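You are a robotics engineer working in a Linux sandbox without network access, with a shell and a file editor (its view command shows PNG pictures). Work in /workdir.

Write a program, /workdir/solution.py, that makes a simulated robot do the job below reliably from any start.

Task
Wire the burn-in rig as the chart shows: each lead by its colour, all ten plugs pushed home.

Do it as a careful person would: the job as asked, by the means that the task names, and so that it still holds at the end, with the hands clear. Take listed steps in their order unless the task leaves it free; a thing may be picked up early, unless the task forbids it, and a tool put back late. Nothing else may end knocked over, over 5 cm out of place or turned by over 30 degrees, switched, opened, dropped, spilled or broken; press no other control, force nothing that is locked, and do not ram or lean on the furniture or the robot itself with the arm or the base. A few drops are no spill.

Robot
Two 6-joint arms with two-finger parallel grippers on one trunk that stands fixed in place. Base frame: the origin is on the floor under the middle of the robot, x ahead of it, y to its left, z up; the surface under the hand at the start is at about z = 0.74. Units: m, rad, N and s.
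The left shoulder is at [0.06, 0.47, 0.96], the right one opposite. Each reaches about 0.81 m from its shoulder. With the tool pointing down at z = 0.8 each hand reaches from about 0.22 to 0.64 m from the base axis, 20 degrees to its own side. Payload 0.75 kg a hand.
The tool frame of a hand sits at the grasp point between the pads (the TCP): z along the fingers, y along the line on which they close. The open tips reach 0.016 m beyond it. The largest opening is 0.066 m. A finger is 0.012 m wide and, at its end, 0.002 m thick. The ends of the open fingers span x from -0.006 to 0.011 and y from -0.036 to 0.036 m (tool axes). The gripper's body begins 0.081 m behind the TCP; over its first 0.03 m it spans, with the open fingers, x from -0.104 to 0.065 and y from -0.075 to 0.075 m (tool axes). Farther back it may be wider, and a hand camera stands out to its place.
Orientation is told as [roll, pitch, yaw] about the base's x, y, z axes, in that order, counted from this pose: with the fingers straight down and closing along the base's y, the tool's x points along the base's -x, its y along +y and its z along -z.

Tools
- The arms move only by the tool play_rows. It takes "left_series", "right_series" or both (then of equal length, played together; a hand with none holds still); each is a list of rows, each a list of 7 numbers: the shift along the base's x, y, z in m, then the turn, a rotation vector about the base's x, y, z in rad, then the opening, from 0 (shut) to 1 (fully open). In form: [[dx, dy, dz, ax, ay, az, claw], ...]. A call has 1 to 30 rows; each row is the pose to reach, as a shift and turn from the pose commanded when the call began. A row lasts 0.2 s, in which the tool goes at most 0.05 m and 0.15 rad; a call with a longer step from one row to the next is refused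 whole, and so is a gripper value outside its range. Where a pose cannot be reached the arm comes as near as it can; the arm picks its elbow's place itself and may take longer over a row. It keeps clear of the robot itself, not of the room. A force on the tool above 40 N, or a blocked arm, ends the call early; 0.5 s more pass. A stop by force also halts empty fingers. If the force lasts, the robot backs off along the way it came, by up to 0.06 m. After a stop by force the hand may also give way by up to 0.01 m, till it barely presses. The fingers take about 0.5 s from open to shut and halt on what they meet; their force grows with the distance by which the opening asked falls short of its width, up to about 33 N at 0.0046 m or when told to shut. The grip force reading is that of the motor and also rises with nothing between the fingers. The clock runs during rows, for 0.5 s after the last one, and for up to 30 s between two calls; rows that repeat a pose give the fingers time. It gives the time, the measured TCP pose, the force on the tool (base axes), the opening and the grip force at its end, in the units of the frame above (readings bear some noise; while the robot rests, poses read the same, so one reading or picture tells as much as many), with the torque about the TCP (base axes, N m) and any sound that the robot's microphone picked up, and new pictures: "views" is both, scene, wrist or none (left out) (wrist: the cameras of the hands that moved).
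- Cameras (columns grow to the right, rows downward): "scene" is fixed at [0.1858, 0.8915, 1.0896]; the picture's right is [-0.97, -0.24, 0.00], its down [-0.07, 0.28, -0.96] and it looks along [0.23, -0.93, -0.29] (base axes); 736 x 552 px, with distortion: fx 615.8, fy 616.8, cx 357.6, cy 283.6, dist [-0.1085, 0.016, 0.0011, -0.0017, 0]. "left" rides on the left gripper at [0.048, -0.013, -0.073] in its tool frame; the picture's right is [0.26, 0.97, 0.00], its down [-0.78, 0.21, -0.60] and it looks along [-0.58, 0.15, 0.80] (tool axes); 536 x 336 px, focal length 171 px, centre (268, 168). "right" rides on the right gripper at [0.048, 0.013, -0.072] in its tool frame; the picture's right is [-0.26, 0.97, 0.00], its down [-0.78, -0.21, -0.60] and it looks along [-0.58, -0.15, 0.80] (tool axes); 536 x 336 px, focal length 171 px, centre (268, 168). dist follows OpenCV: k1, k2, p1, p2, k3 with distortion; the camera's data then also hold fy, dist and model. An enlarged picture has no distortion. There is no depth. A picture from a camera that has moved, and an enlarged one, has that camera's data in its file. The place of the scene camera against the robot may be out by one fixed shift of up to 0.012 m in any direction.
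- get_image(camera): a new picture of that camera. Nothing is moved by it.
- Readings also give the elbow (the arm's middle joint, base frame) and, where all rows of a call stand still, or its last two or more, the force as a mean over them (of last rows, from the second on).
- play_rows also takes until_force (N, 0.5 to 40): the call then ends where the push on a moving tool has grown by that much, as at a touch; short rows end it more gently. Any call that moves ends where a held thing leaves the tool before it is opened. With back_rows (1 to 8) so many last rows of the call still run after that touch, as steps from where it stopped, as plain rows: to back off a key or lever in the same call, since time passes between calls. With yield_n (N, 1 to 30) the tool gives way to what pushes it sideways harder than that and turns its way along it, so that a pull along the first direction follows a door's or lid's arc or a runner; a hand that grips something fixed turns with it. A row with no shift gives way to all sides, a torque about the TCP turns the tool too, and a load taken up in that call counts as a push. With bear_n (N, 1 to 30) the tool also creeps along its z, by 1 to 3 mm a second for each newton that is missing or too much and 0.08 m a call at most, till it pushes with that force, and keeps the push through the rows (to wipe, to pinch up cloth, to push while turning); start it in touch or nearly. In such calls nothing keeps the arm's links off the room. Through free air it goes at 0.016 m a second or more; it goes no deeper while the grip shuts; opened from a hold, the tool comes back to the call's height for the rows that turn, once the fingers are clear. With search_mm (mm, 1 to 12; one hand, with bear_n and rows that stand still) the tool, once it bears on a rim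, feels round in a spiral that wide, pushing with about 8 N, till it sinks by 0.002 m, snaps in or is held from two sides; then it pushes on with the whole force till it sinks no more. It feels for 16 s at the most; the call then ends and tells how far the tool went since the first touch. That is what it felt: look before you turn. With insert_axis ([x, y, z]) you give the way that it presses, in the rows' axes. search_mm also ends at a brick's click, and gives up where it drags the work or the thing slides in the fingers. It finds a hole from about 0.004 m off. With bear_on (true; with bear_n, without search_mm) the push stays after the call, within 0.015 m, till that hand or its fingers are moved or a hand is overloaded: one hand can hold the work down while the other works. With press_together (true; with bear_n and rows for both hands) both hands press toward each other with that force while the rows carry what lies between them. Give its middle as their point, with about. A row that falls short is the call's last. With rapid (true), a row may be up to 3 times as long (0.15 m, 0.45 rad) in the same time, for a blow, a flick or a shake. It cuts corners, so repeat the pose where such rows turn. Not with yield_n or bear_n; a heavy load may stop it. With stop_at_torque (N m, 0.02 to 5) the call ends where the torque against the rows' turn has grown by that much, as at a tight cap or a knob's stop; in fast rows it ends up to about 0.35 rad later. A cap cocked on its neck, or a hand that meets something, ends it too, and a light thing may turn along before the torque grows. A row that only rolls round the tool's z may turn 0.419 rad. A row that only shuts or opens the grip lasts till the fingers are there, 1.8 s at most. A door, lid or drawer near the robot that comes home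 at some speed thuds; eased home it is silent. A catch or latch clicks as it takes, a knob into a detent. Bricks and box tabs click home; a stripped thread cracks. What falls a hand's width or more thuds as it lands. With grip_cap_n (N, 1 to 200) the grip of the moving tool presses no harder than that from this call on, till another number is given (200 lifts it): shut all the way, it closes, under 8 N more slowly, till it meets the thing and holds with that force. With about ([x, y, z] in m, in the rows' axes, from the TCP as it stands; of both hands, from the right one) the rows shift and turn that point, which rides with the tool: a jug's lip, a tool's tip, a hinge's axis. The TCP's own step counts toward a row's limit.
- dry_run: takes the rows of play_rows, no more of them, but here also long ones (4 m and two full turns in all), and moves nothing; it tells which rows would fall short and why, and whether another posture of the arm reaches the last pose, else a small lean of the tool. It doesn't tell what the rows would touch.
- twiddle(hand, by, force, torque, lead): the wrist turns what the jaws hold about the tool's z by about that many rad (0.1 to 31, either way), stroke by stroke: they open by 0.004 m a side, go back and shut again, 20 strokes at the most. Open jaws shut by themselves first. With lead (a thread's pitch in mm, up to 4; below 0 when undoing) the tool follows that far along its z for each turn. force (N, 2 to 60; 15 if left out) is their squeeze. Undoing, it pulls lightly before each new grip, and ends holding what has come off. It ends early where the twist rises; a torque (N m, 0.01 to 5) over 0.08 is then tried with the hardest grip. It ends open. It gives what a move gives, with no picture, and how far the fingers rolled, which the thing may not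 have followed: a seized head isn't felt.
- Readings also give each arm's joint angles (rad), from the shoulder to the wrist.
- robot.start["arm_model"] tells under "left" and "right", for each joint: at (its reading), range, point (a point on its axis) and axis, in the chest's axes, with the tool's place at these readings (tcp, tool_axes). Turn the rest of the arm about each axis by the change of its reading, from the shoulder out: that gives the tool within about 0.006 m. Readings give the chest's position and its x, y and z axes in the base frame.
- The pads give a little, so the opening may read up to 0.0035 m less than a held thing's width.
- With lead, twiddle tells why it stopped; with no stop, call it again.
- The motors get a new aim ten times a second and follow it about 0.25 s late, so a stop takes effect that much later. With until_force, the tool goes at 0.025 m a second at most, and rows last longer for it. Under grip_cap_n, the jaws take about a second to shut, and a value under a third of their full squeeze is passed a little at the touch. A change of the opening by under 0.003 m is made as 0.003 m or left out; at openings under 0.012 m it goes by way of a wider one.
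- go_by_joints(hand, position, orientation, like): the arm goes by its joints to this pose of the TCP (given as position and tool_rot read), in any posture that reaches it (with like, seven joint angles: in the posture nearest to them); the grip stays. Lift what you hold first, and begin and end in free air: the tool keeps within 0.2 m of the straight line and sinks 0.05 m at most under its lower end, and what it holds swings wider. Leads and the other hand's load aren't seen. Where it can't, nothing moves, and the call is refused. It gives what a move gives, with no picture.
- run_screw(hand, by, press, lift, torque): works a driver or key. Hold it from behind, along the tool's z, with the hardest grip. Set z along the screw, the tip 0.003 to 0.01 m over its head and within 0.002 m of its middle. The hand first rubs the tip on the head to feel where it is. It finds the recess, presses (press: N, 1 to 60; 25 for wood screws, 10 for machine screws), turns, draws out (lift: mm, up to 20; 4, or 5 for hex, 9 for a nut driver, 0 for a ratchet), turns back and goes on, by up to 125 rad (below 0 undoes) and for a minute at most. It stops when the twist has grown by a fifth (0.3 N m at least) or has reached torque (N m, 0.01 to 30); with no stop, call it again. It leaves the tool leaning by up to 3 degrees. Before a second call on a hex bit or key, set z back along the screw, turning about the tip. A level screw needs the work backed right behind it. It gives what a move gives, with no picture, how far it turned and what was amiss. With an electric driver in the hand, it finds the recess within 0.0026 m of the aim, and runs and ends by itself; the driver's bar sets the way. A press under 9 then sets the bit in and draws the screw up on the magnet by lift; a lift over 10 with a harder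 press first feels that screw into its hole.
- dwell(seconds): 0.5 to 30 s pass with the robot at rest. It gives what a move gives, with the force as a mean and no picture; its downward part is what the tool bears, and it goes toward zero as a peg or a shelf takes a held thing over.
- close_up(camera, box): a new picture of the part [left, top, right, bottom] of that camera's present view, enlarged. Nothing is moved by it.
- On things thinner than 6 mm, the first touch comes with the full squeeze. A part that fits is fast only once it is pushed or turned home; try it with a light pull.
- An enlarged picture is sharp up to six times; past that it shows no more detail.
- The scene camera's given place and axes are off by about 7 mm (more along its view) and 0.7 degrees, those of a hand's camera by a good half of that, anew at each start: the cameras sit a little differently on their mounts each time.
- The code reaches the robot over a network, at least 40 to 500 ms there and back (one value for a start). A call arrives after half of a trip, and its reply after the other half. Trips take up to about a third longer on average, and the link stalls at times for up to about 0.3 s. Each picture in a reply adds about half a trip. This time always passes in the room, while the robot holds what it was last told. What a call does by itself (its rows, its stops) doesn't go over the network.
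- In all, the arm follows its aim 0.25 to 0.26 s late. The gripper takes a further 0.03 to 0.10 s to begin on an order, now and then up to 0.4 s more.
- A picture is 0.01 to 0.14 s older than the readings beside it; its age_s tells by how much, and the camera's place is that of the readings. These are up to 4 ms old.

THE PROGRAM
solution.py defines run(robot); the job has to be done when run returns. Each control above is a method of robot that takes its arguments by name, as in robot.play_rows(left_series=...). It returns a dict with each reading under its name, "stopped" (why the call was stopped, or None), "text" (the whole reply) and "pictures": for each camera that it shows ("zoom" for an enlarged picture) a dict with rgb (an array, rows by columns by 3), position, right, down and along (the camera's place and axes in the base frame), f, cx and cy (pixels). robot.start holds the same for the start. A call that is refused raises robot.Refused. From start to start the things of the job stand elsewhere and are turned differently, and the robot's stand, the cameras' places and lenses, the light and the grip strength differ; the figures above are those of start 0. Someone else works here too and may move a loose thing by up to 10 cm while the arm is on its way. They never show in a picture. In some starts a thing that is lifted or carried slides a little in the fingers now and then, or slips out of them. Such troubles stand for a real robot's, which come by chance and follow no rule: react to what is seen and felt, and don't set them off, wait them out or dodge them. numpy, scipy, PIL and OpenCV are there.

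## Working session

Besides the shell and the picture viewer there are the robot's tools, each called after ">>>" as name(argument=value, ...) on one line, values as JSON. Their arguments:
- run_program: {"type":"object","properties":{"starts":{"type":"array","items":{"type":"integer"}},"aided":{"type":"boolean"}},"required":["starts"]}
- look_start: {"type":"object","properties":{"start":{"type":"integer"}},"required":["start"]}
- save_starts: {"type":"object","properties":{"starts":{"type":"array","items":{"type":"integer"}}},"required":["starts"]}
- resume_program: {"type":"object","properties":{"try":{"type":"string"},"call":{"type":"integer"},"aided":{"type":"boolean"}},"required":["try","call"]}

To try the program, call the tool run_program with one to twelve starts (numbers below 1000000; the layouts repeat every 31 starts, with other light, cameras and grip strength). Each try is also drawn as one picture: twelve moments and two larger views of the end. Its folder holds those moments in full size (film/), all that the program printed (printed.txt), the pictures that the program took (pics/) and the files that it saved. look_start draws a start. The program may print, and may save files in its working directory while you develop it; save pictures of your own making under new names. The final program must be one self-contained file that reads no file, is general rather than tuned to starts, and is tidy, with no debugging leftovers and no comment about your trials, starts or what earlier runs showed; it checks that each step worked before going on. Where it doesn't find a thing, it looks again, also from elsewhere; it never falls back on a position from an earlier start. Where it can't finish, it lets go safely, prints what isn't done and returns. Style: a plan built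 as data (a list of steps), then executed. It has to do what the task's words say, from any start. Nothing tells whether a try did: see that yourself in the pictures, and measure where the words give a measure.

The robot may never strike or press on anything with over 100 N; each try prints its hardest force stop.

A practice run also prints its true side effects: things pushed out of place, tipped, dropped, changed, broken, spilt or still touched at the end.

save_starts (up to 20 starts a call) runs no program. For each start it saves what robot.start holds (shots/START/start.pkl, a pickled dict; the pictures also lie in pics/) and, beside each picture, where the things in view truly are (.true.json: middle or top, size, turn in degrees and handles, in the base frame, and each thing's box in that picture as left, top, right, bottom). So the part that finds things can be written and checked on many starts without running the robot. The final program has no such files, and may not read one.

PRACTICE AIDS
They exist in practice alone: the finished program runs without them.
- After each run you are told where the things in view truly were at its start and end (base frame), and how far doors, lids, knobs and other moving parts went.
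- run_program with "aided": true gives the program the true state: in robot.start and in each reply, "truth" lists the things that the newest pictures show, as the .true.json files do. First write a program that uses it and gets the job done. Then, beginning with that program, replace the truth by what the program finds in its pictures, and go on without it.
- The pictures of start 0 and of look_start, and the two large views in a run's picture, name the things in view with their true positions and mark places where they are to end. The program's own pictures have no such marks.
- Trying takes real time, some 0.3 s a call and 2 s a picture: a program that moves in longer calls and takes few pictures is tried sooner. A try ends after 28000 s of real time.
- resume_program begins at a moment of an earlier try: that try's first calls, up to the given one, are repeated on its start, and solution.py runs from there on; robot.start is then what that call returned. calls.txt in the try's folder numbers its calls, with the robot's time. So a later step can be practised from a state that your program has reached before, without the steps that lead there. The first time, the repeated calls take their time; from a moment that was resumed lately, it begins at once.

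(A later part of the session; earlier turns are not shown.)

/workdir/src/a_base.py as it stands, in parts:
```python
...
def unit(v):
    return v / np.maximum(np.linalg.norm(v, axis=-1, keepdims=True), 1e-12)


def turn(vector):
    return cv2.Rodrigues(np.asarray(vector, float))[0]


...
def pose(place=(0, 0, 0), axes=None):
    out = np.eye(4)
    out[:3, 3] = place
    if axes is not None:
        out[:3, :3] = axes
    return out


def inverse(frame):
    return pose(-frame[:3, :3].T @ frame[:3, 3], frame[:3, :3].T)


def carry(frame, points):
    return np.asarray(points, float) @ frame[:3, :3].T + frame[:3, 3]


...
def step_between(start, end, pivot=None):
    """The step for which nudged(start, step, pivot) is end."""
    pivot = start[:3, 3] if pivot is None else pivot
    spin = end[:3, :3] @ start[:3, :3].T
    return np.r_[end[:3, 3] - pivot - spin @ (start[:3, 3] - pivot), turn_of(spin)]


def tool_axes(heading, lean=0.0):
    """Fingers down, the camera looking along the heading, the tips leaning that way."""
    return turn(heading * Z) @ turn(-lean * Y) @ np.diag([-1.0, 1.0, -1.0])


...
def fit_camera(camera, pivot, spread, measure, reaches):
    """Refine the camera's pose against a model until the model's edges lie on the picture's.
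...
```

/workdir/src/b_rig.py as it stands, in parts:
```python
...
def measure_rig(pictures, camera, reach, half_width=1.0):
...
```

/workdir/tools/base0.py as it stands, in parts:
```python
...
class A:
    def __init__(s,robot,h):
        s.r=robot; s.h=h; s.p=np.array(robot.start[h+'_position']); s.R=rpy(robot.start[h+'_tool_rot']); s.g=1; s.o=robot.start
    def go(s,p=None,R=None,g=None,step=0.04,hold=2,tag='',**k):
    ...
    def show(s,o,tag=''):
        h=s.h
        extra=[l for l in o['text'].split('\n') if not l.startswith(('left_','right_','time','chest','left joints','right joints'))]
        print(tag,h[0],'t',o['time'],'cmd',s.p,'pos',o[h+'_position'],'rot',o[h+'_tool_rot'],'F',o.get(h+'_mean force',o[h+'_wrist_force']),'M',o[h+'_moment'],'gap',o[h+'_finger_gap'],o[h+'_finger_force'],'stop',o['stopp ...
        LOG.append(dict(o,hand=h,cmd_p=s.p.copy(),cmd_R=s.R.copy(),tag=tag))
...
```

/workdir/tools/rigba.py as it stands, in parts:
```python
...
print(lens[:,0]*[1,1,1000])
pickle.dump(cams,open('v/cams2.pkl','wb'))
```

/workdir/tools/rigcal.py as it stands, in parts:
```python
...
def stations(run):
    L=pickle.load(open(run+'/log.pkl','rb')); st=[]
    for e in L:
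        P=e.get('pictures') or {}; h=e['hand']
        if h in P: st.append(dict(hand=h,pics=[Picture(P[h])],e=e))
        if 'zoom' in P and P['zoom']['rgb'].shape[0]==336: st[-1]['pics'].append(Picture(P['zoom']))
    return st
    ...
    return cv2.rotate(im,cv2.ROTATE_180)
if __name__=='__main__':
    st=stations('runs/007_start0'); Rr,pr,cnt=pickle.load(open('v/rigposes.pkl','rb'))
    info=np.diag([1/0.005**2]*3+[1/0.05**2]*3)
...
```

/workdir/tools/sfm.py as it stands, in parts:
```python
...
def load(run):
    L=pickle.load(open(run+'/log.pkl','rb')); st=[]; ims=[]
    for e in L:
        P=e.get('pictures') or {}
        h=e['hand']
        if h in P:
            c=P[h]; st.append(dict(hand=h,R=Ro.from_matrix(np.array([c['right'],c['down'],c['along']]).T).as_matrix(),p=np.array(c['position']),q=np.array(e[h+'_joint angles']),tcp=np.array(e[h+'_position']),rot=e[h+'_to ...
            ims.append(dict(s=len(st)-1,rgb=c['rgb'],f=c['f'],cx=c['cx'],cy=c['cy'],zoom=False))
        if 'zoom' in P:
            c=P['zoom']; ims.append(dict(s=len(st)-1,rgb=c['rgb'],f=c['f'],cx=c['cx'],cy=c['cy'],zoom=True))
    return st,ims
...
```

```bash
cd /workdir; cat > tools/kin.py <<'E'
import sys; sys.path[:0]=['src','tools']
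from rigcal import *
from scipy.optimize import least_squares
JO=[0,1,3,4,5,6]
def screws(model,q):
    F=pose([0,0,0.96]); out=[]
    for j in JO:
        ax=unit(np.array(model['axis'][j])); pt=np.array(model['point'][j])
        out.append((F[:3,:3]@ax,carry(F,pt))); Rj=turn(ax*(q[j]-model['at'][j])); F=F@pose(pt-Rj@pt,Rj)
    return out,F@pose(model['tcp'],Rotation.from_matrix(np.array(model['tool_axes']).T).as_matrix())
def toolpose(e,h): return pose(e[h+'_position'],Rotation.from_euler('xyz',e[h+'_tool_rot']).as_matrix()@np.diag([-1.,1,-1]))
def grav(S,tcp):
    ms=[(0.8,(S[1][1]+S[2][1])/2,1),(0.7,(S[2][1]+S[4][1])/2,2),(0.2,S[4][1],3),(0.7,S[4][1]*0.55+tcp*0.45,4)]
    return np.array([sum(ax@np.cross(c-pt,[0,0,-9.8*m]) for m,c,k in ms if k>=j or k==4) for j,(ax,pt) in enumerate(S)])
def predict(s,par,G=None):
    T=s['pics'][0].stated@pose(par[6:9],turn(par[9:12]))
    dq=par[:6].copy()
    if G is not None: dq=dq+G[:6]*s['g']+G[6:12]*s['sg']
    for (ax,pt),d in list(zip(s['S'],dq))[::-1]:
        Rj=turn(ax*d); T=pose(pt-Rj@pt,Rj)@T
    return T
def prep(run,start):
    st=stations(run); M=pickle.load(open(f'shots/{start}/start.pkl','rb'))['arm_model']
    for s in st:
        h=s['hand']; s['q']=np.array(s['e'][h+'_joint angles']); s['S'],fk=screws(M[h],s['q']); s['tool']=toolpose(s['e'],h)
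        s['g']=grav(s['S'],s['tool'][:3,3]); s['fk']=fk
        J=np.array([np.r_[np.cross(ax,s['tool'][:3,3]-pt),ax] for ax,pt in s['S']]).T; s['J']=J
        s['eq']=np.linalg.solve(J,step_between(s['tool'],pose(s['e']['cmd_p'],s['e']['cmd_R'])))
        s['tau']=-J.T@np.r_[s['e'].get(h+'_mean force',s['e'][h+'_wrist_force']),s['e'][h+'_moment']]
        s['sg']=np.tanh(s['eq']/0.003)
    return st
def rigpose(x): return pose([x[0],x[1],TABLE],turn(x[2]*Z))
def fit(st,x,useG):
    use=[s for s in st if s.get('n',0)>60]
    sig=np.r_[1,1,1,np.tile([.02]*5+[.1]+[.004]*3+[.006]*3,2),np.tile([0.01]*12,1)*useG+1e-7]
    def res(x):
        r=[]
        for s in use:
            k=3+12*(s['hand']=='right'); T=inverse(rigpose(x))@predict(s,x[k:k+12],x[27:])
            piv=s['piv']; d=step_between(s['cam'],T,piv); s['d']=d
            r.append(s['L']@d)
        return np.r_[np.concatenate(r),(x/sig)[3:]]
    for s in use: s['L']=np.linalg.cholesky(np.linalg.inv(np.linalg.inv(s['G']+np.eye(6)*1e2)+np.diag([0.0005**2]*3+[0.002**2]*3))).T
    o=least_squares(res,x,x_scale=np.r_[.01,.01,.01,sig[3:]],loss='soft_l1'); res(o.x); return o.x,use
def track(st,x,reaches):
    for s in st:
        k=3+12*(s['hand']=='right'); c0=inverse(rigpose(x))@predict(s,x[k:k+12],x[27:]); s['piv']=carry(inverse(rigpose(x)),s['tool'][:3,3])
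        s['cam'],s['G'],s['n']=fit_camera(c0,s['piv'],np.diag([1/0.003**2]*3+[1/0.015**2]*3),lambda c,r:measure_rig(s['pics'],c,r),reaches)
def report(x,use):
    print('rig',x[:2]*1000,np.degrees(x[2]))
    for k in (3,15): print('dq',np.degrees(x[k:k+6]),'mount',x[k+6:k+9]*1000,np.degrees(x[k+9:k+12]))
    print('sag deg/Nm',np.degrees(x[27:33]),'play',np.degrees(x[33:39]))
    D=np.array([s['d'] for s in use if np.sqrt(np.diag(np.linalg.inv(s['G']+np.eye(6)*1e2)))[:3].max()<0.0005]); print(len(use),len(D),'rms',np.sqrt((D**2).mean(0))*[1000,1000,1000,57,57,57])
if __name__=='__main__':
    st=prep('runs/007_start0',0); cams=pickle.load(open('v/cams2.pkl','rb'))
    print('fk err',np.abs([step_between(s['fk'],s['tool']) for s in st]).max(0)*1000)
    x=np.zeros(39); x[:2]=[.507,.052]
    for i,s in enumerate(st):
        if i in cams: s['piv']=carry(inverse(rigpose(x)),s['tool'][:3,3]); s['cam'],s['G'],s['n']=fit_camera(cams[i],s['piv'],np.diag([1/0.003**2]*3+[1/0.015**2]*3),lambda c,r:measure_rig(s['pics'],c,r),[0.001,0.0005])
    x,use=fit(st,x,0); report(x,use)
    track(st,x,[0.003,0.002,0.001,0.0005]); x,use=fit(st,x,0); report(x,use)
    x,use=fit(st,x,1); report(x,use)
    for s in use[::2]: print(s['hand'][0],s['n'],s['tool'][:3,3],s['q'][JO],s['d']*[1000,1000,1000,57,57,57],np.degrees(np.linalg.solve(s['J'],s['d'])),np.degrees(s['eq']))
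E
time python3 tools/kin.py
```

```text
fk err [0.57 0.94 0.76 2.95 2.49 2.8 ]
rig [510.06  49.39] -0.13571821544730572
dq [ 0.19 -0.04  0.06  0.07 -1.22 -3.5 ] mount [-1.56 -2.37  3.52] [0.32 0.09 0.09]
dq [ 0.01  0.11  0.27 -0.61 -0.88  0.13] mount [-1.81 -3.47  4.65] [-0.48  0.14  0.12]
sag deg/Nm [-0. -0. -0.  0.  0.  0.] play [ 0.  0.  0.  0. -0. -0.]
73 70 rms [0.34 0.16 0.34 0.03 0.14 0.04]
rig [510.03  48.81] -0.15298496404103107
dq [ 0.19  0.03  0.03  0.05 -1.17 -3.49] mount [-2.12 -2.18  3.26] [0.26 0.02 0.04]
dq [-0.    0.13  0.28 -0.68 -0.79  0.18] mount [-1.95 -3.32  4.45] [-0.48  0.24  0.19]
sag deg/Nm [-0. -0. -0.  0.  0. -0.] play [ 0.  0.  0.  0. -0. -0.]
103 72 rms [0.31 0.17 0.37 0.03 0.15 0.04]
rig [510.1  48.9] -0.153720985045052
dq [ 0.17  0.2  -0.11  0.06 -1.18 -3.53] mount [-2.22 -1.85  3.03] [ 0.2  -0.02  0.01]
dq [-0.03  0.29  0.14 -0.68 -0.81  0.15] mount [-1.75 -3.07  4.23] [-0.53  0.27  0.21]
sag deg/Nm [-0.   -0.02  0.04  0.43  0.06 -0.  ] play [-0.    0.01  0.01  0.02  0.02  0.  ]
103 72 rms [0.29 0.17 0.33 0.04 0.14 0.04]
l 591 [0.43 0.49 0.84] [-0.14  0.13  2.33  0.62  0.3  -0.93] [ 0.24 -0.05 -0.1  -0.08 -0.03 -0.07] [-0.06  0.06 -0.04  0.42  0.05 -0.48] [ 0.71  1.05 -0.13 -2.43 -1.85  3.03]
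l 1020 [0.4  0.48 0.93] [-0.03 -0.12  2.18  0.03  0.79 -0.03] [ 0.02 -0.06  0.01 -0.02  0.06 -0.04] [-0.01  0.03 -0.05  0.04  0.07 -0.06] [ 0.58  0.13  0.22 -1.86 -1.1   2.16]
l 732 [0.46 0.45 0.86] [ 0.04  0.22  2.    0.05  0.73 -0.12] [-0.06 -0.18 -0.04 -0.1  -0.01 -0.03] [-0.03 -0.01  0.03  0.16 -0.03 -0.16] [ 0.19  0.96 -0.88 -1.56 -0.67  1.28]
l 808 [0.42 0.41 0.84] [ 0.26  0.13  2.33 -0.59  0.3   0.95] [ 0.07 -0.18  0.31 -0.    0.03  0.02] [ 0.03 -0.03 -0.06  0.19  0.1  -0.15] [ 0.66  1.55 -0.34 -3.05 -0.15  3.57]
l 1167 [0.41 0.41 0.93] [ 0.19 -0.09  2.15 -0.07  0.79  0.26] [ 0.11 -0.23  0.08 -0.03  0.07 -0.03] [ 0.01  0.05 -0.08  0.07  0.09 -0.06] [ 0.16 -0.09  0.33 -1.12 -0.62  0.72]
l 964 [0.46 0.37 0.86] [ 0.28  0.27  1.93 -0.09  0.76  0.4 ] [-0.14 -0.27  0.2  -0.    0.12  0.06] [ 0.03  0.02 -0.1   0.04  0.2   0.06] [-0.06  0.92 -1.3  -0.68  0.4   0.76]
l 696 [0.42 0.34 0.84] [ 0.42  0.16  2.29 -0.56  0.31  0.91] [ 0.07 -0.22  0.67  0.05  0.16  0.04] [ 0.03 -0.06 -0.19  0.7   0.36 -0.66] [ 0.56  1.41 -0.56 -1.99  0.14  2.46]
l 1404 [0.4  0.34 0.93] [ 0.47 -0.02  2.08 -0.23  0.87  0.8 ] [ 0.17 -0.2   0.28  0.    0.14  0.02] [-0.02  0.08 -0.19  0.13  0.22 -0.11] [ 0.33  0.18 -0.16 -0.78 -0.07  0.99]
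l 731 [0.46 0.31 0.86] [ 0.42  0.3   1.87 -0.13  0.8   0.61] [-0.23 -0.02  0.22  0.    0.1   0.03] [ 0.   -0.01 -0.05  0.06  0.15 -0.02] [-0.16  0.97 -1.23 -0.59  0.16  0.45]
l 866 [0.42 0.26 0.83] [ 0.68  0.3   2.06 -0.67  0.58  1.42] [ 0.3   0.19  0.27 -0.03  0.11 -0.01] [-0.1  -0.02 -0.09  0.32  0.05 -0.4 ] [ 0.04  1.03 -0.7   0.02  0.07  0.24]
l 1274 [0.4  0.26 0.93] [ 0.65  0.08  1.96 -0.25  0.9   0.87] [ 0.35 -0.03  0.06 -0.02  0.06 -0.03] [-0.06  0.06 -0.1   0.1   0.05 -0.15] [ 0.39 -0.29 -0.22 -0.63  0.36  1.19]
l 739 [0.46 0.24 0.86] [ 0.58  0.41  1.7  -0.17  0.89  0.85] [-0.2   0.25  0.09 -0.04  0.02 -0.02] [-0.04 -0.06  0.08  0.07 -0.04 -0.09] [-0.16  0.73 -1.29 -0.16  0.5   0.43]
l 653 [0.44 0.2  0.83] [ 0.75  0.41  1.9  -0.59  0.6   1.26] [0.12 0.01 0.13 0.04 0.08 0.06] [-0.02  0.03 -0.11  0.17  0.15 -0.14] [ 0.22  0.95 -1.07  0.05  0.54  0.21]
l 1106 [0.41 0.21 0.93] [ 0.75  0.21  1.79 -0.27  0.97  0.98] [-0.54  0.19 -0.47 -0.04 -0.18 -0.03] [ 0.07 -0.13  0.33 -0.18 -0.32  0.2 ] [ 0.14 -0.32 -0.27 -0.19  0.21  0.01]
l 925 [0.47 0.16 0.86] [ 0.71  0.59  1.4  -0.18  1.04  0.98] [-0.27  0.06 -0.04 -0.   -0.19  0.02] [ 0.06 -0.12  0.25 -0.18 -0.25  0.2 ] [-0.2   0.96 -1.87 -0.05  0.87  0.16]
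l 583 [0.43 0.13 0.83] [ 0.87  0.52  1.69 -0.52  0.68  1.17] [ 0.17  0.26 -0.18  0.   -0.04 -0.  ] [-0.03  0.    0.05 -0.09 -0.07  0.06] [ 0.17  0.77 -1.28 -0.25  0.1   0.39]
l 1017 [0.39 0.13 0.92] [ 0.88  0.33  1.62 -0.25  1.01  0.92] [-0.37 -0.03 -0.46 -0.   -0.19 -0.01] [ 0.11 -0.06  0.23 -0.24 -0.25  0.25] [ 0.04 -0.53 -0.48 -0.07  0.48  0.2 ]
l 1096 [0.47 0.1  0.86] [ 0.85  0.67  1.29 -0.41  1.    1.22] [-0.05  0.03 -0.32 -0.02 -0.1  -0.  ] [ 0.03 -0.02  0.14 -0.12 -0.16  0.14] [-0.25  0.98 -2.16  0.53  1.04 -0.12]
l 739 [0.44 0.06 0.83] [ 0.94  0.67  1.43 -0.45  0.77  1.07] [ 0.27  0.12 -0.29  0.03 -0.06  0.01] [-0.01  0.04 -0.   -0.12 -0.03  0.08] [ 0.26  1.04 -2.41  0.11  1.28 -0.04]
l 1214 [0.4  0.06 0.92] [ 0.96  0.57  1.24 -0.25  1.17  0.97] [-0.46  0.06 -0.57 -0.03 -0.19 -0.03] [ 0.09 -0.13  0.37 -0.2  -0.35  0.2 ] [ 0.17 -0.82 -0.88  0.18  0.64 -0.36]
l 1256 [0.47 0.04 0.86] [ 0.93  0.84  0.98 -0.38  1.15  1.18] [ 0.09  0.   -0.08 -0.02 -0.1  -0.04] [ 0.01 -0.05  0.14 -0.09 -0.16  0.05] [ 0.1   1.22 -3.01  0.15  1.7  -0.05]
l 703 [ 0.42 -0.01  0.83] [ 1.04  0.84  1.09 -0.43  0.97  1.11] [ 0.34 -0.02 -0.01  0.04 -0.04  0.01] [-0.01  0.06 -0.11 -0.05  0.06 -0.  ] [ 0.14  0.95 -2.45  0.17  1.16  0.05]
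l 1272 [ 0.41 -0.    0.91] [ 1.03  0.87  0.71 -0.28  1.48  1.21] [-0.01 -0.04 -0.28 -0.08 -0.16 -0.06] [ 0.03 -0.2   0.46 -0.11 -0.4   0.1 ] [-0.03 -1.09 -1.1   0.34  0.58  0.19]
l 135 [0.33 0.08 0.83] [ 1.04  0.68  1.34 -0.21  1.32  2.4 ] [ 0.84 -0.34 -0.35  0.12  0.01  0.12] [-0.05  0.26 -0.39 -0.02  0.25  0.04] [-0.5   0.27 -0.76  1.25 -0.46 -1.  ]
l 258 [0.41 0.21 0.86] [ 0.73  0.56  1.46 -0.2   1.34  2.51] [ 0.52 -0.68  0.51  0.22  0.3   0.21] [-0.01  0.37 -0.71  0.11  0.73  0.02] [-0.91  0.16 -0.36  1.3  -0.89 -0.4 ]
l 69 [0.31 0.35 0.86] [ 0.58  0.04  2.27 -0.23  0.95  2.2 ] [-0.49  0.11  0.35  0.32  0.08 -0.18] [ 0.19  0.02 -0.06 -0.22  0.31  0.11] [-1.07  0.21  0.19  1.03 -1.33 -1.65]
l 132 [0.35 0.37 0.84] [ 0.35  0.13  2.21 -0.04  0.83  2.15] [-0.18  0.53 -0.34 -0.1  -0.08 -0.09] [-0.12 -0.06  0.18  0.08 -0.23 -0.27] [-1.28  0.26 -0.07  1.56 -1.01 -2.19]
l 269 [0.31 0.28 0.87] [ 0.83  0.28  1.93 -0.29  1.3   2.6 ] [ 0.13 -0.05  0.4  -0.    0.17  0.07] [-0.08  0.04 -0.15  0.14  0.19 -0.15] [-0.77  0.46 -0.24  0.83 -1.35 -0.13]
l 411 [0.25 0.3  0.86] [ 0.73 -0.08  2.38  0.    0.83  0.73] [ 0.2  -0.36  0.81  0.03  0.14  0.  ] [-0.03  0.02 -0.23  0.1   0.34 -0.09] [-0.18  1.06 -0.38 -0.07 -0.47 -0.02]
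l 245 [0.33 0.12 0.83] [ 0.87  0.45  1.74  0.12  0.85 -0.61] [ 0.66  0.23  0.04 -0.02 -0.02 -0.08] [-0.09  0.02 -0.05  0.02  0.01 -0.18] [ 0.63  0.24 -0.12 -1.53 -1.45  1.79]
l 520 [0.41 0.23 0.87] [ 0.47  0.27  1.92  0.38  0.81 -1.11] [-0.14 -0.18 -0.45  0.03 -0.31 -0.05] [ 0.11 -0.09  0.24 -0.09 -0.45 -0.03] [ 0.65 -0.79  0.04 -1.05 -2.05  1.33]
l 308 [0.35 0.09 0.84] [ 0.87  0.54  1.57  0.15  0.98 -0.98] [ 0.51  0.06 -0.6   0.01 -0.28 -0.08] [ 0.04  0.01  0.11 -0.23 -0.29  0.04] [ 0.36 -0.11  0.19 -0.99 -1.88  0.99]
r 121 [ 0.42 -0.32  0.83] [ 0.53  0.23  2.19 -0.67  0.47  1.3 ] [-0.24 -0.13 -0.87  0.15 -0.21  0.1 ] [-0.03  0.01  0.31 -0.63 -0.52  0.62] [ 0.67  1.63 -1.54 -1.63  0.68  2.3 ]
r 560 [ 0.39 -0.32  0.93] [ 0.48 -0.04  2.1  -0.18  0.83  0.62] [0.36 0.06 0.07 0.   0.23 0.01] [-0.09  0.15 -0.24  0.22  0.27 -0.26] [ 0.81  0.34 -0.3  -1.12  0.04  1.05]
r 337 [ 0.47 -0.3   0.86] [ 0.46  0.36  1.78 -0.16  0.84  0.8 ] [-0.08 -0.28 -0.07  0.06  0.29  0.01] [-0.12  0.08 -0.16  0.31  0.27 -0.34] [ 0.04  1.29 -1.89 -0.3   0.89  0.18]
r 427 [ 0.42 -0.25  0.84] [ 0.68  0.29  2.08 -0.64  0.52  1.29] [ 0.22 -0.04  0.3  -0.03  0.18  0.01] [-0.07  0.01 -0.17  0.5   0.18 -0.58] [ 0.52  1.27 -0.61 -0.98  0.38  1.28]
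r 730 [ 0.41 -0.25  0.93] [ 0.67  0.15  1.87 -0.28  0.96  1.04] [ 0.47  0.36  0.72 -0.04  0.27 -0.  ] [-0.07  0.16 -0.42  0.28  0.45 -0.32] [ 0.36 -0.09 -0.39 -0.34  0.05  0.87]
r 604 [ 0.47 -0.22  0.86] [ 0.62  0.48  1.59 -0.19  0.96  1.  ] [ 0.06  0.1   0.08 -0.04  0.19 -0.04] [-0.03  0.1  -0.22  0.14  0.28 -0.1 ] [-0.07  1.1  -1.74 -0.02  0.66 -0.27]
r 562 [ 0.43 -0.18  0.83] [ 0.82  0.46  1.8  -0.58  0.72  1.42] [-0.06 -0.19  0.34  0.02  0.13  0.03] [-0.06 -0.06 -0.02  0.26  0.05 -0.32] [ 0.44  1.23 -1.75 -0.18  0.7   0.85]
r 977 [ 0.4  -0.17  0.92] [ 0.81  0.28  1.69 -0.27  1.01  1.02] [-0.82 -0.08 -0.75 -0.   -0.31  0.04] [ 0.18 -0.16  0.46 -0.37 -0.44  0.41] [ 0.38 -0.25 -0.58 -0.51  0.61  1.08]
r 695 [ 0.46 -0.15  0.86] [ 0.72  0.57  1.44 -0.14  0.99  0.76] [-0.09  0.13  0.33 -0.02  0.03 -0.03] [ 0.02 -0.   -0.07  0.    0.11  0.03] [ 0.11  0.9  -1.66 -0.61  0.75  0.27]
r 534 [ 0.44 -0.12  0.83] [ 0.85  0.53  1.67 -0.45  0.63  0.98] [ 0.04 -0.14  0.17  0.    0.03 -0.04] [-0.02 -0.02 -0.01  0.07  0.05 -0.04] [ 0.41  1.06 -1.44 -0.6   0.55  0.84]
r 1013 [ 0.4  -0.12  0.92] [ 0.9   0.41  1.49 -0.27  1.1   1.06] [ 0.   -0.07 -0.14  0.03 -0.09  0.04] [ 0.02 -0.05  0.12 -0.08 -0.15  0.04] [ 0.05 -0.61 -0.38 -0.38  0.14  0.62]
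r 885 [ 0.46 -0.09  0.86] [ 0.89  0.67  1.3  -0.41  1.01  1.23] [ 0.19 -0.11 -0.17 -0.   -0.09 -0.03] [ 0.    0.    0.06 -0.12 -0.08  0.12] [-0.13  1.01 -1.89  0.05  0.87  0.62]
r 609 [ 0.42 -0.05  0.83] [ 0.98  0.67  1.41 -0.47  0.82  1.17] [ 0.34  0.1   0.11 -0.01 -0.06 -0.05] [-0.    0.04 -0.08 -0.07  0.05  0.07] [-0.2   1.13 -1.45 -0.24  0.94 -0.12]
r 1064 [ 0.4  -0.04  0.92] [ 0.98  0.57  1.23 -0.23  1.15  0.88] [ 0.09 -0.04 -0.05  0.01 -0.11 -0.  ] [ 0.02 -0.04  0.1  -0.1  -0.12  0.07] [ 0.35 -0.66 -0.84 -0.32  0.73 -0.19]
r 1289 [ 0.47 -0.02  0.86] [ 0.92  0.84  0.99 -0.3   1.04  0.85] [ 0.2  -0.   -0.05  0.01 -0.08  0.  ] [ 0.   -0.01  0.04 -0.08 -0.09  0.05] [ 0.24  1.05 -2.57 -0.26  1.35 -0.13]
r 144 [ 0.32 -0.23  0.86] [ 0.89  0.34  1.86 -0.27  1.21  2.48] [-0.34 -0.14  0.18  0.    0.08  0.1 ] [ 0.01 -0.06  0.06  0.04  0.02 -0.13] [-0.62  0.91 -1.07  0.86 -0.4  -0.67]
r 320 [ 0.37 -0.22  0.86] [0.68 0.3  1.86 0.01 0.98 0.68] [-0.49  0.01 -0.09 -0.07 -0.17  0.07] [ 0.13 -0.1   0.17 -0.19 -0.17  0.16] [ 0.38  1.04 -1.5  -0.58  0.32  0.3 ]
r 203 [ 0.3  -0.12  0.84] [ 0.85  0.3   2.    0.5   0.64 -1.13] [0.71 0.08 2.11 0.08 0.5  0.  ] [-0.29 -0.04 -0.42  0.24  0.89 -0.15] [ 0.85 -0.54  0.63 -0.71 -2.69  1.18]
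r 234 [ 0.27 -0.21  0.86] [ 0.85  0.13  2.15  0.09  0.84 -0.72] [ 0.05  0.34  0.27 -0.05  0.08 -0.04] [ 0.02  0.05 -0.14  0.02  0.17  0.06] [ 0.97  0.77 -0.1  -1.63 -1.94  1.96]
r 590 [ 0.31 -0.18  0.86] [ 0.85  0.28  1.91  0.03  0.96 -0.4 ] [ 0.19 -0.46 -0.67  0.1  -0.18  0.19] [-0.03 -0.06  0.25 -0.08 -0.38 -0.18] [ 0.92  0.71 -0.53 -1.68 -1.17  1.98]
real	0m14.638s
user	0m16.442s
sys	0m0.565s
```

```bash
cd /workdir; ls; ls tools src runs v | head -120; cat src/a_base.py
```

```text
pics
runs
shots
solution.py
src
start0
tools
v
runs:
002_start1
004_start0
005_start0
006_start0
007_start0
008_start0

src:
a_base.py
b_rig.py

tools:
ba.py
base0.py
font.py
geo.py
kin.py
mont.py
mr.py
ortho.py
rigba.py
rigcal.py
sfm.py
trace.py

v:
a.png
b.png
ba.pkl
cams.pkl
cams2.pkl
front.png
glyphs.pkl
rigposes.pkl
sc0.png
sc1.png
sc2.png
top.png
tracks.pkl
import math

import cv2
import numpy as np
from scipy.spatial.transform import Rotation

MM = 0.001
TABLE = 0.74
X, Y, Z = np.eye(3)


# ---------------------------------------------------------------- poses

def unit(v):
    return v / np.maximum(np.linalg.norm(v, axis=-1, keepdims=True), 1e-12)


def turn(vector):
    return cv2.Rodrigues(np.asarray(vector, float))[0]


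def turn_of(matrix):
    return Rotation.from_matrix(matrix).as_rotvec()


def pose(place=(0, 0, 0), axes=None):
    out = np.eye(4)
    out[:3, 3] = place
    if axes is not None:
        out[:3, :3] = axes
    return out


def inverse(frame):
    return pose(-frame[:3, :3].T @ frame[:3, 3], frame[:3, :3].T)


def carry(frame, points):
    return np.asarray(points, float) @ frame[:3, :3].T + frame[:3, 3]


def shifted(frame, shift):
    return pose(frame[:3, 3] + shift, frame[:3, :3])


def nudged(frame, step, pivot=None):
    """The frame shifted by step[:3] and turned by step[3:] about the pivot (its own origin if none)."""
    pivot = frame[:3, 3] if pivot is None else pivot
    spin = turn(step[3:])
    return pose(pivot + spin @ (frame[:3, 3] - pivot) + step[:3], spin @ frame[:3, :3])


def step_between(start, end, pivot=None):
    """The step for which nudged(start, step, pivot) is end."""
    pivot = start[:3, 3] if pivot is None else pivot
    spin = end[:3, :3] @ start[:3, :3].T
    return np.r_[end[:3, 3] - pivot - spin @ (start[:3, 3] - pivot), turn_of(spin)]


def tool_axes(heading, lean=0.0):
    """Fingers down, the camera looking along the heading, the tips leaning that way."""
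    return turn(heading * Z) @ turn(-lean * Y) @ np.diag([-1.0, 1.0, -1.0])


def heading_of(vector):
    return math.atan2(vector[1], vector[0])


def wrapped(angle):
    return (angle + math.pi) % (2 * math.pi) - math.pi


# ---------------------------------------------------------------- pictures

class Picture:
    """One image with its lens; points are given in the camera's own axes."""

    def __init__(self, data):
        self.rgb = np.asarray(data['rgb'], np.float32)
        self.grey = self.rgb.mean(2)
        self.focal = float(data['f'])
        self.centre = np.array([data['cx'], data['cy']], float) - 0.5
        self.size = np.array(self.grey.shape[::-1])
        axes = np.array([data['right'], data['down'], data['along']], float).T
        self.stated = pose(data['position'], Rotation.from_matrix(axes).as_matrix())

    def pixels(self, points):
        return points[..., :2] / np.maximum(points[..., 2:], 1e-3) * self.focal + self.centre

    def rays(self, pixels):
        flat = (np.asarray(pixels, float) - self.centre) / self.focal
        return np.concatenate([flat, np.ones_like(flat[..., :1])], -1)

    def shows(self, points, margin=0.0):
        pixels = self.pixels(points)
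        return (points[..., 2] > 0.02) & ((pixels >= margin) & (pixels <= self.size - 1 - margin)).all(-1)


def sample(image, pixels):
    pixels = np.asarray(pixels, np.float32)
    return cv2.remap(image, pixels[..., 0], pixels[..., 1], cv2.INTER_LINEAR, borderMode=cv2.BORDER_REPLICATE)


def flattened(picture, camera, corner, across, down, size):
    """The picture redrawn on the plane corner + column * across + row * down, and where it covers it."""
    lens = np.array([[picture.focal, 0, picture.centre[0]], [0, picture.focal, picture.centre[1]], [0, 0, 1]])
    warp = lens @ camera[:3, :3].T @ np.c_[across, down, corner - camera[:3, 3]]
    image = cv2.warpPerspective(picture.rgb, warp, size, flags=cv2.INTER_LINEAR | cv2.WARP_INVERSE_MAP)
    seen = cv2.warpPerspective(np.ones(picture.grey.shape, np.uint8), warp, size,
                               flags=cv2.INTER_NEAREST | cv2.WARP_INVERSE_MAP)
    depth = warp[2, 0] * np.arange(size[0]) + warp[2, 1] * np.arange(size[1])[:, None] + warp[2, 2]
    seen = (seen > 0) & (depth > 0)
    return image * seen[..., None], seen


def nearest_edges(image, pixels, normals, reach, least):
    """How far along each normal the image rises most steeply, and whether it rises by at least that much."""
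    steps = np.arange(-int(reach) - 2, int(reach) + 3, dtype=float)
    line = pixels[:, None] + normals[:, None] * steps[:, None]
    side = normals[:, None, ::-1] * [0.7, -0.7]
    profile = (sample(image, line - side) + sample(image, line) + sample(image, line + side)) / 3
    rise = profile[:, 2:] - profile[:, :-2]
    peak = (rise[:, 1:-1] >= rise[:, :-2]) & (rise[:, 1:-1] >= rise[:, 2:])
    best = np.argmax(np.where(peak, rise[:, 1:-1], 0) / (1 + (steps[2:-2] / (reach + 0.5)) ** 2), 1)
    rows = np.arange(len(best))
    before, top, after = rise[rows, best], rise[rows, best + 1], rise[rows, best + 2]
    fraction = 0.5 * (before - after) / np.minimum(before - 2 * top + after, -1e-6)
    return steps[2:-2][best] + np.clip(fraction, -0.5, 0.5), peak[rows, best] & (top > least)


def fit_camera(camera, pivot, spread, measure, reaches):
    """Refine the camera's pose against a model until the model's edges lie on the picture's.

    measure(camera, reach) yields (picture, model points, normals, offsets, weights).  spread is the prior's
    information matrix about the pivot.  Returns the pose, the information that the pictures gave, and the
    number of edge points that agree.
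    """
    prior, gained, agreeing = camera, np.zeros((6, 6)), 0
    for reach in reaches:
        slopes, misses, weights, widths = [], [], [], []
        for picture, points, normals, offsets, weight in measure(camera, reach):
            local = carry(inverse(camera), points)
            scale = picture.focal / local[:, 2]
            pull = np.c_[normals, -(normals * local[:, :2]).sum(1) / local[:, 2]] * scale[:, None] @ camera[:3, :3].T
            slopes.append(-np.c_[pull, np.cross(points - pivot, pull)])
            misses.append(offsets)
            weights.append(weight / (0.3 ** 2 + (0.15 * MM * scale) ** 2))
            widths.append(np.maximum(0.8, 0.35 * reach * scale))
        if not slopes:
            return prior, np.zeros((6, 6)), 0
        slopes, misses, weights, widths = map(np.concatenate, (slopes, misses, weights, widths))
        moved, step = step_between(prior, camera, pivot), np.zeros(6)
        for _ in range(5):
            left = (misses - slopes @ step) / widths
            trust = weights / (1 + left ** 2) ** 2
            gained = slopes.T @ (slopes * trust[:, None])
            step = np.linalg.solve(gained + spread, slopes.T @ (trust * misses) - spread @ moved)
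        camera, agreeing = nudged(camera, step, pivot), int((abs(left) < 1).sum())
    return camera, gained, agreeing
```

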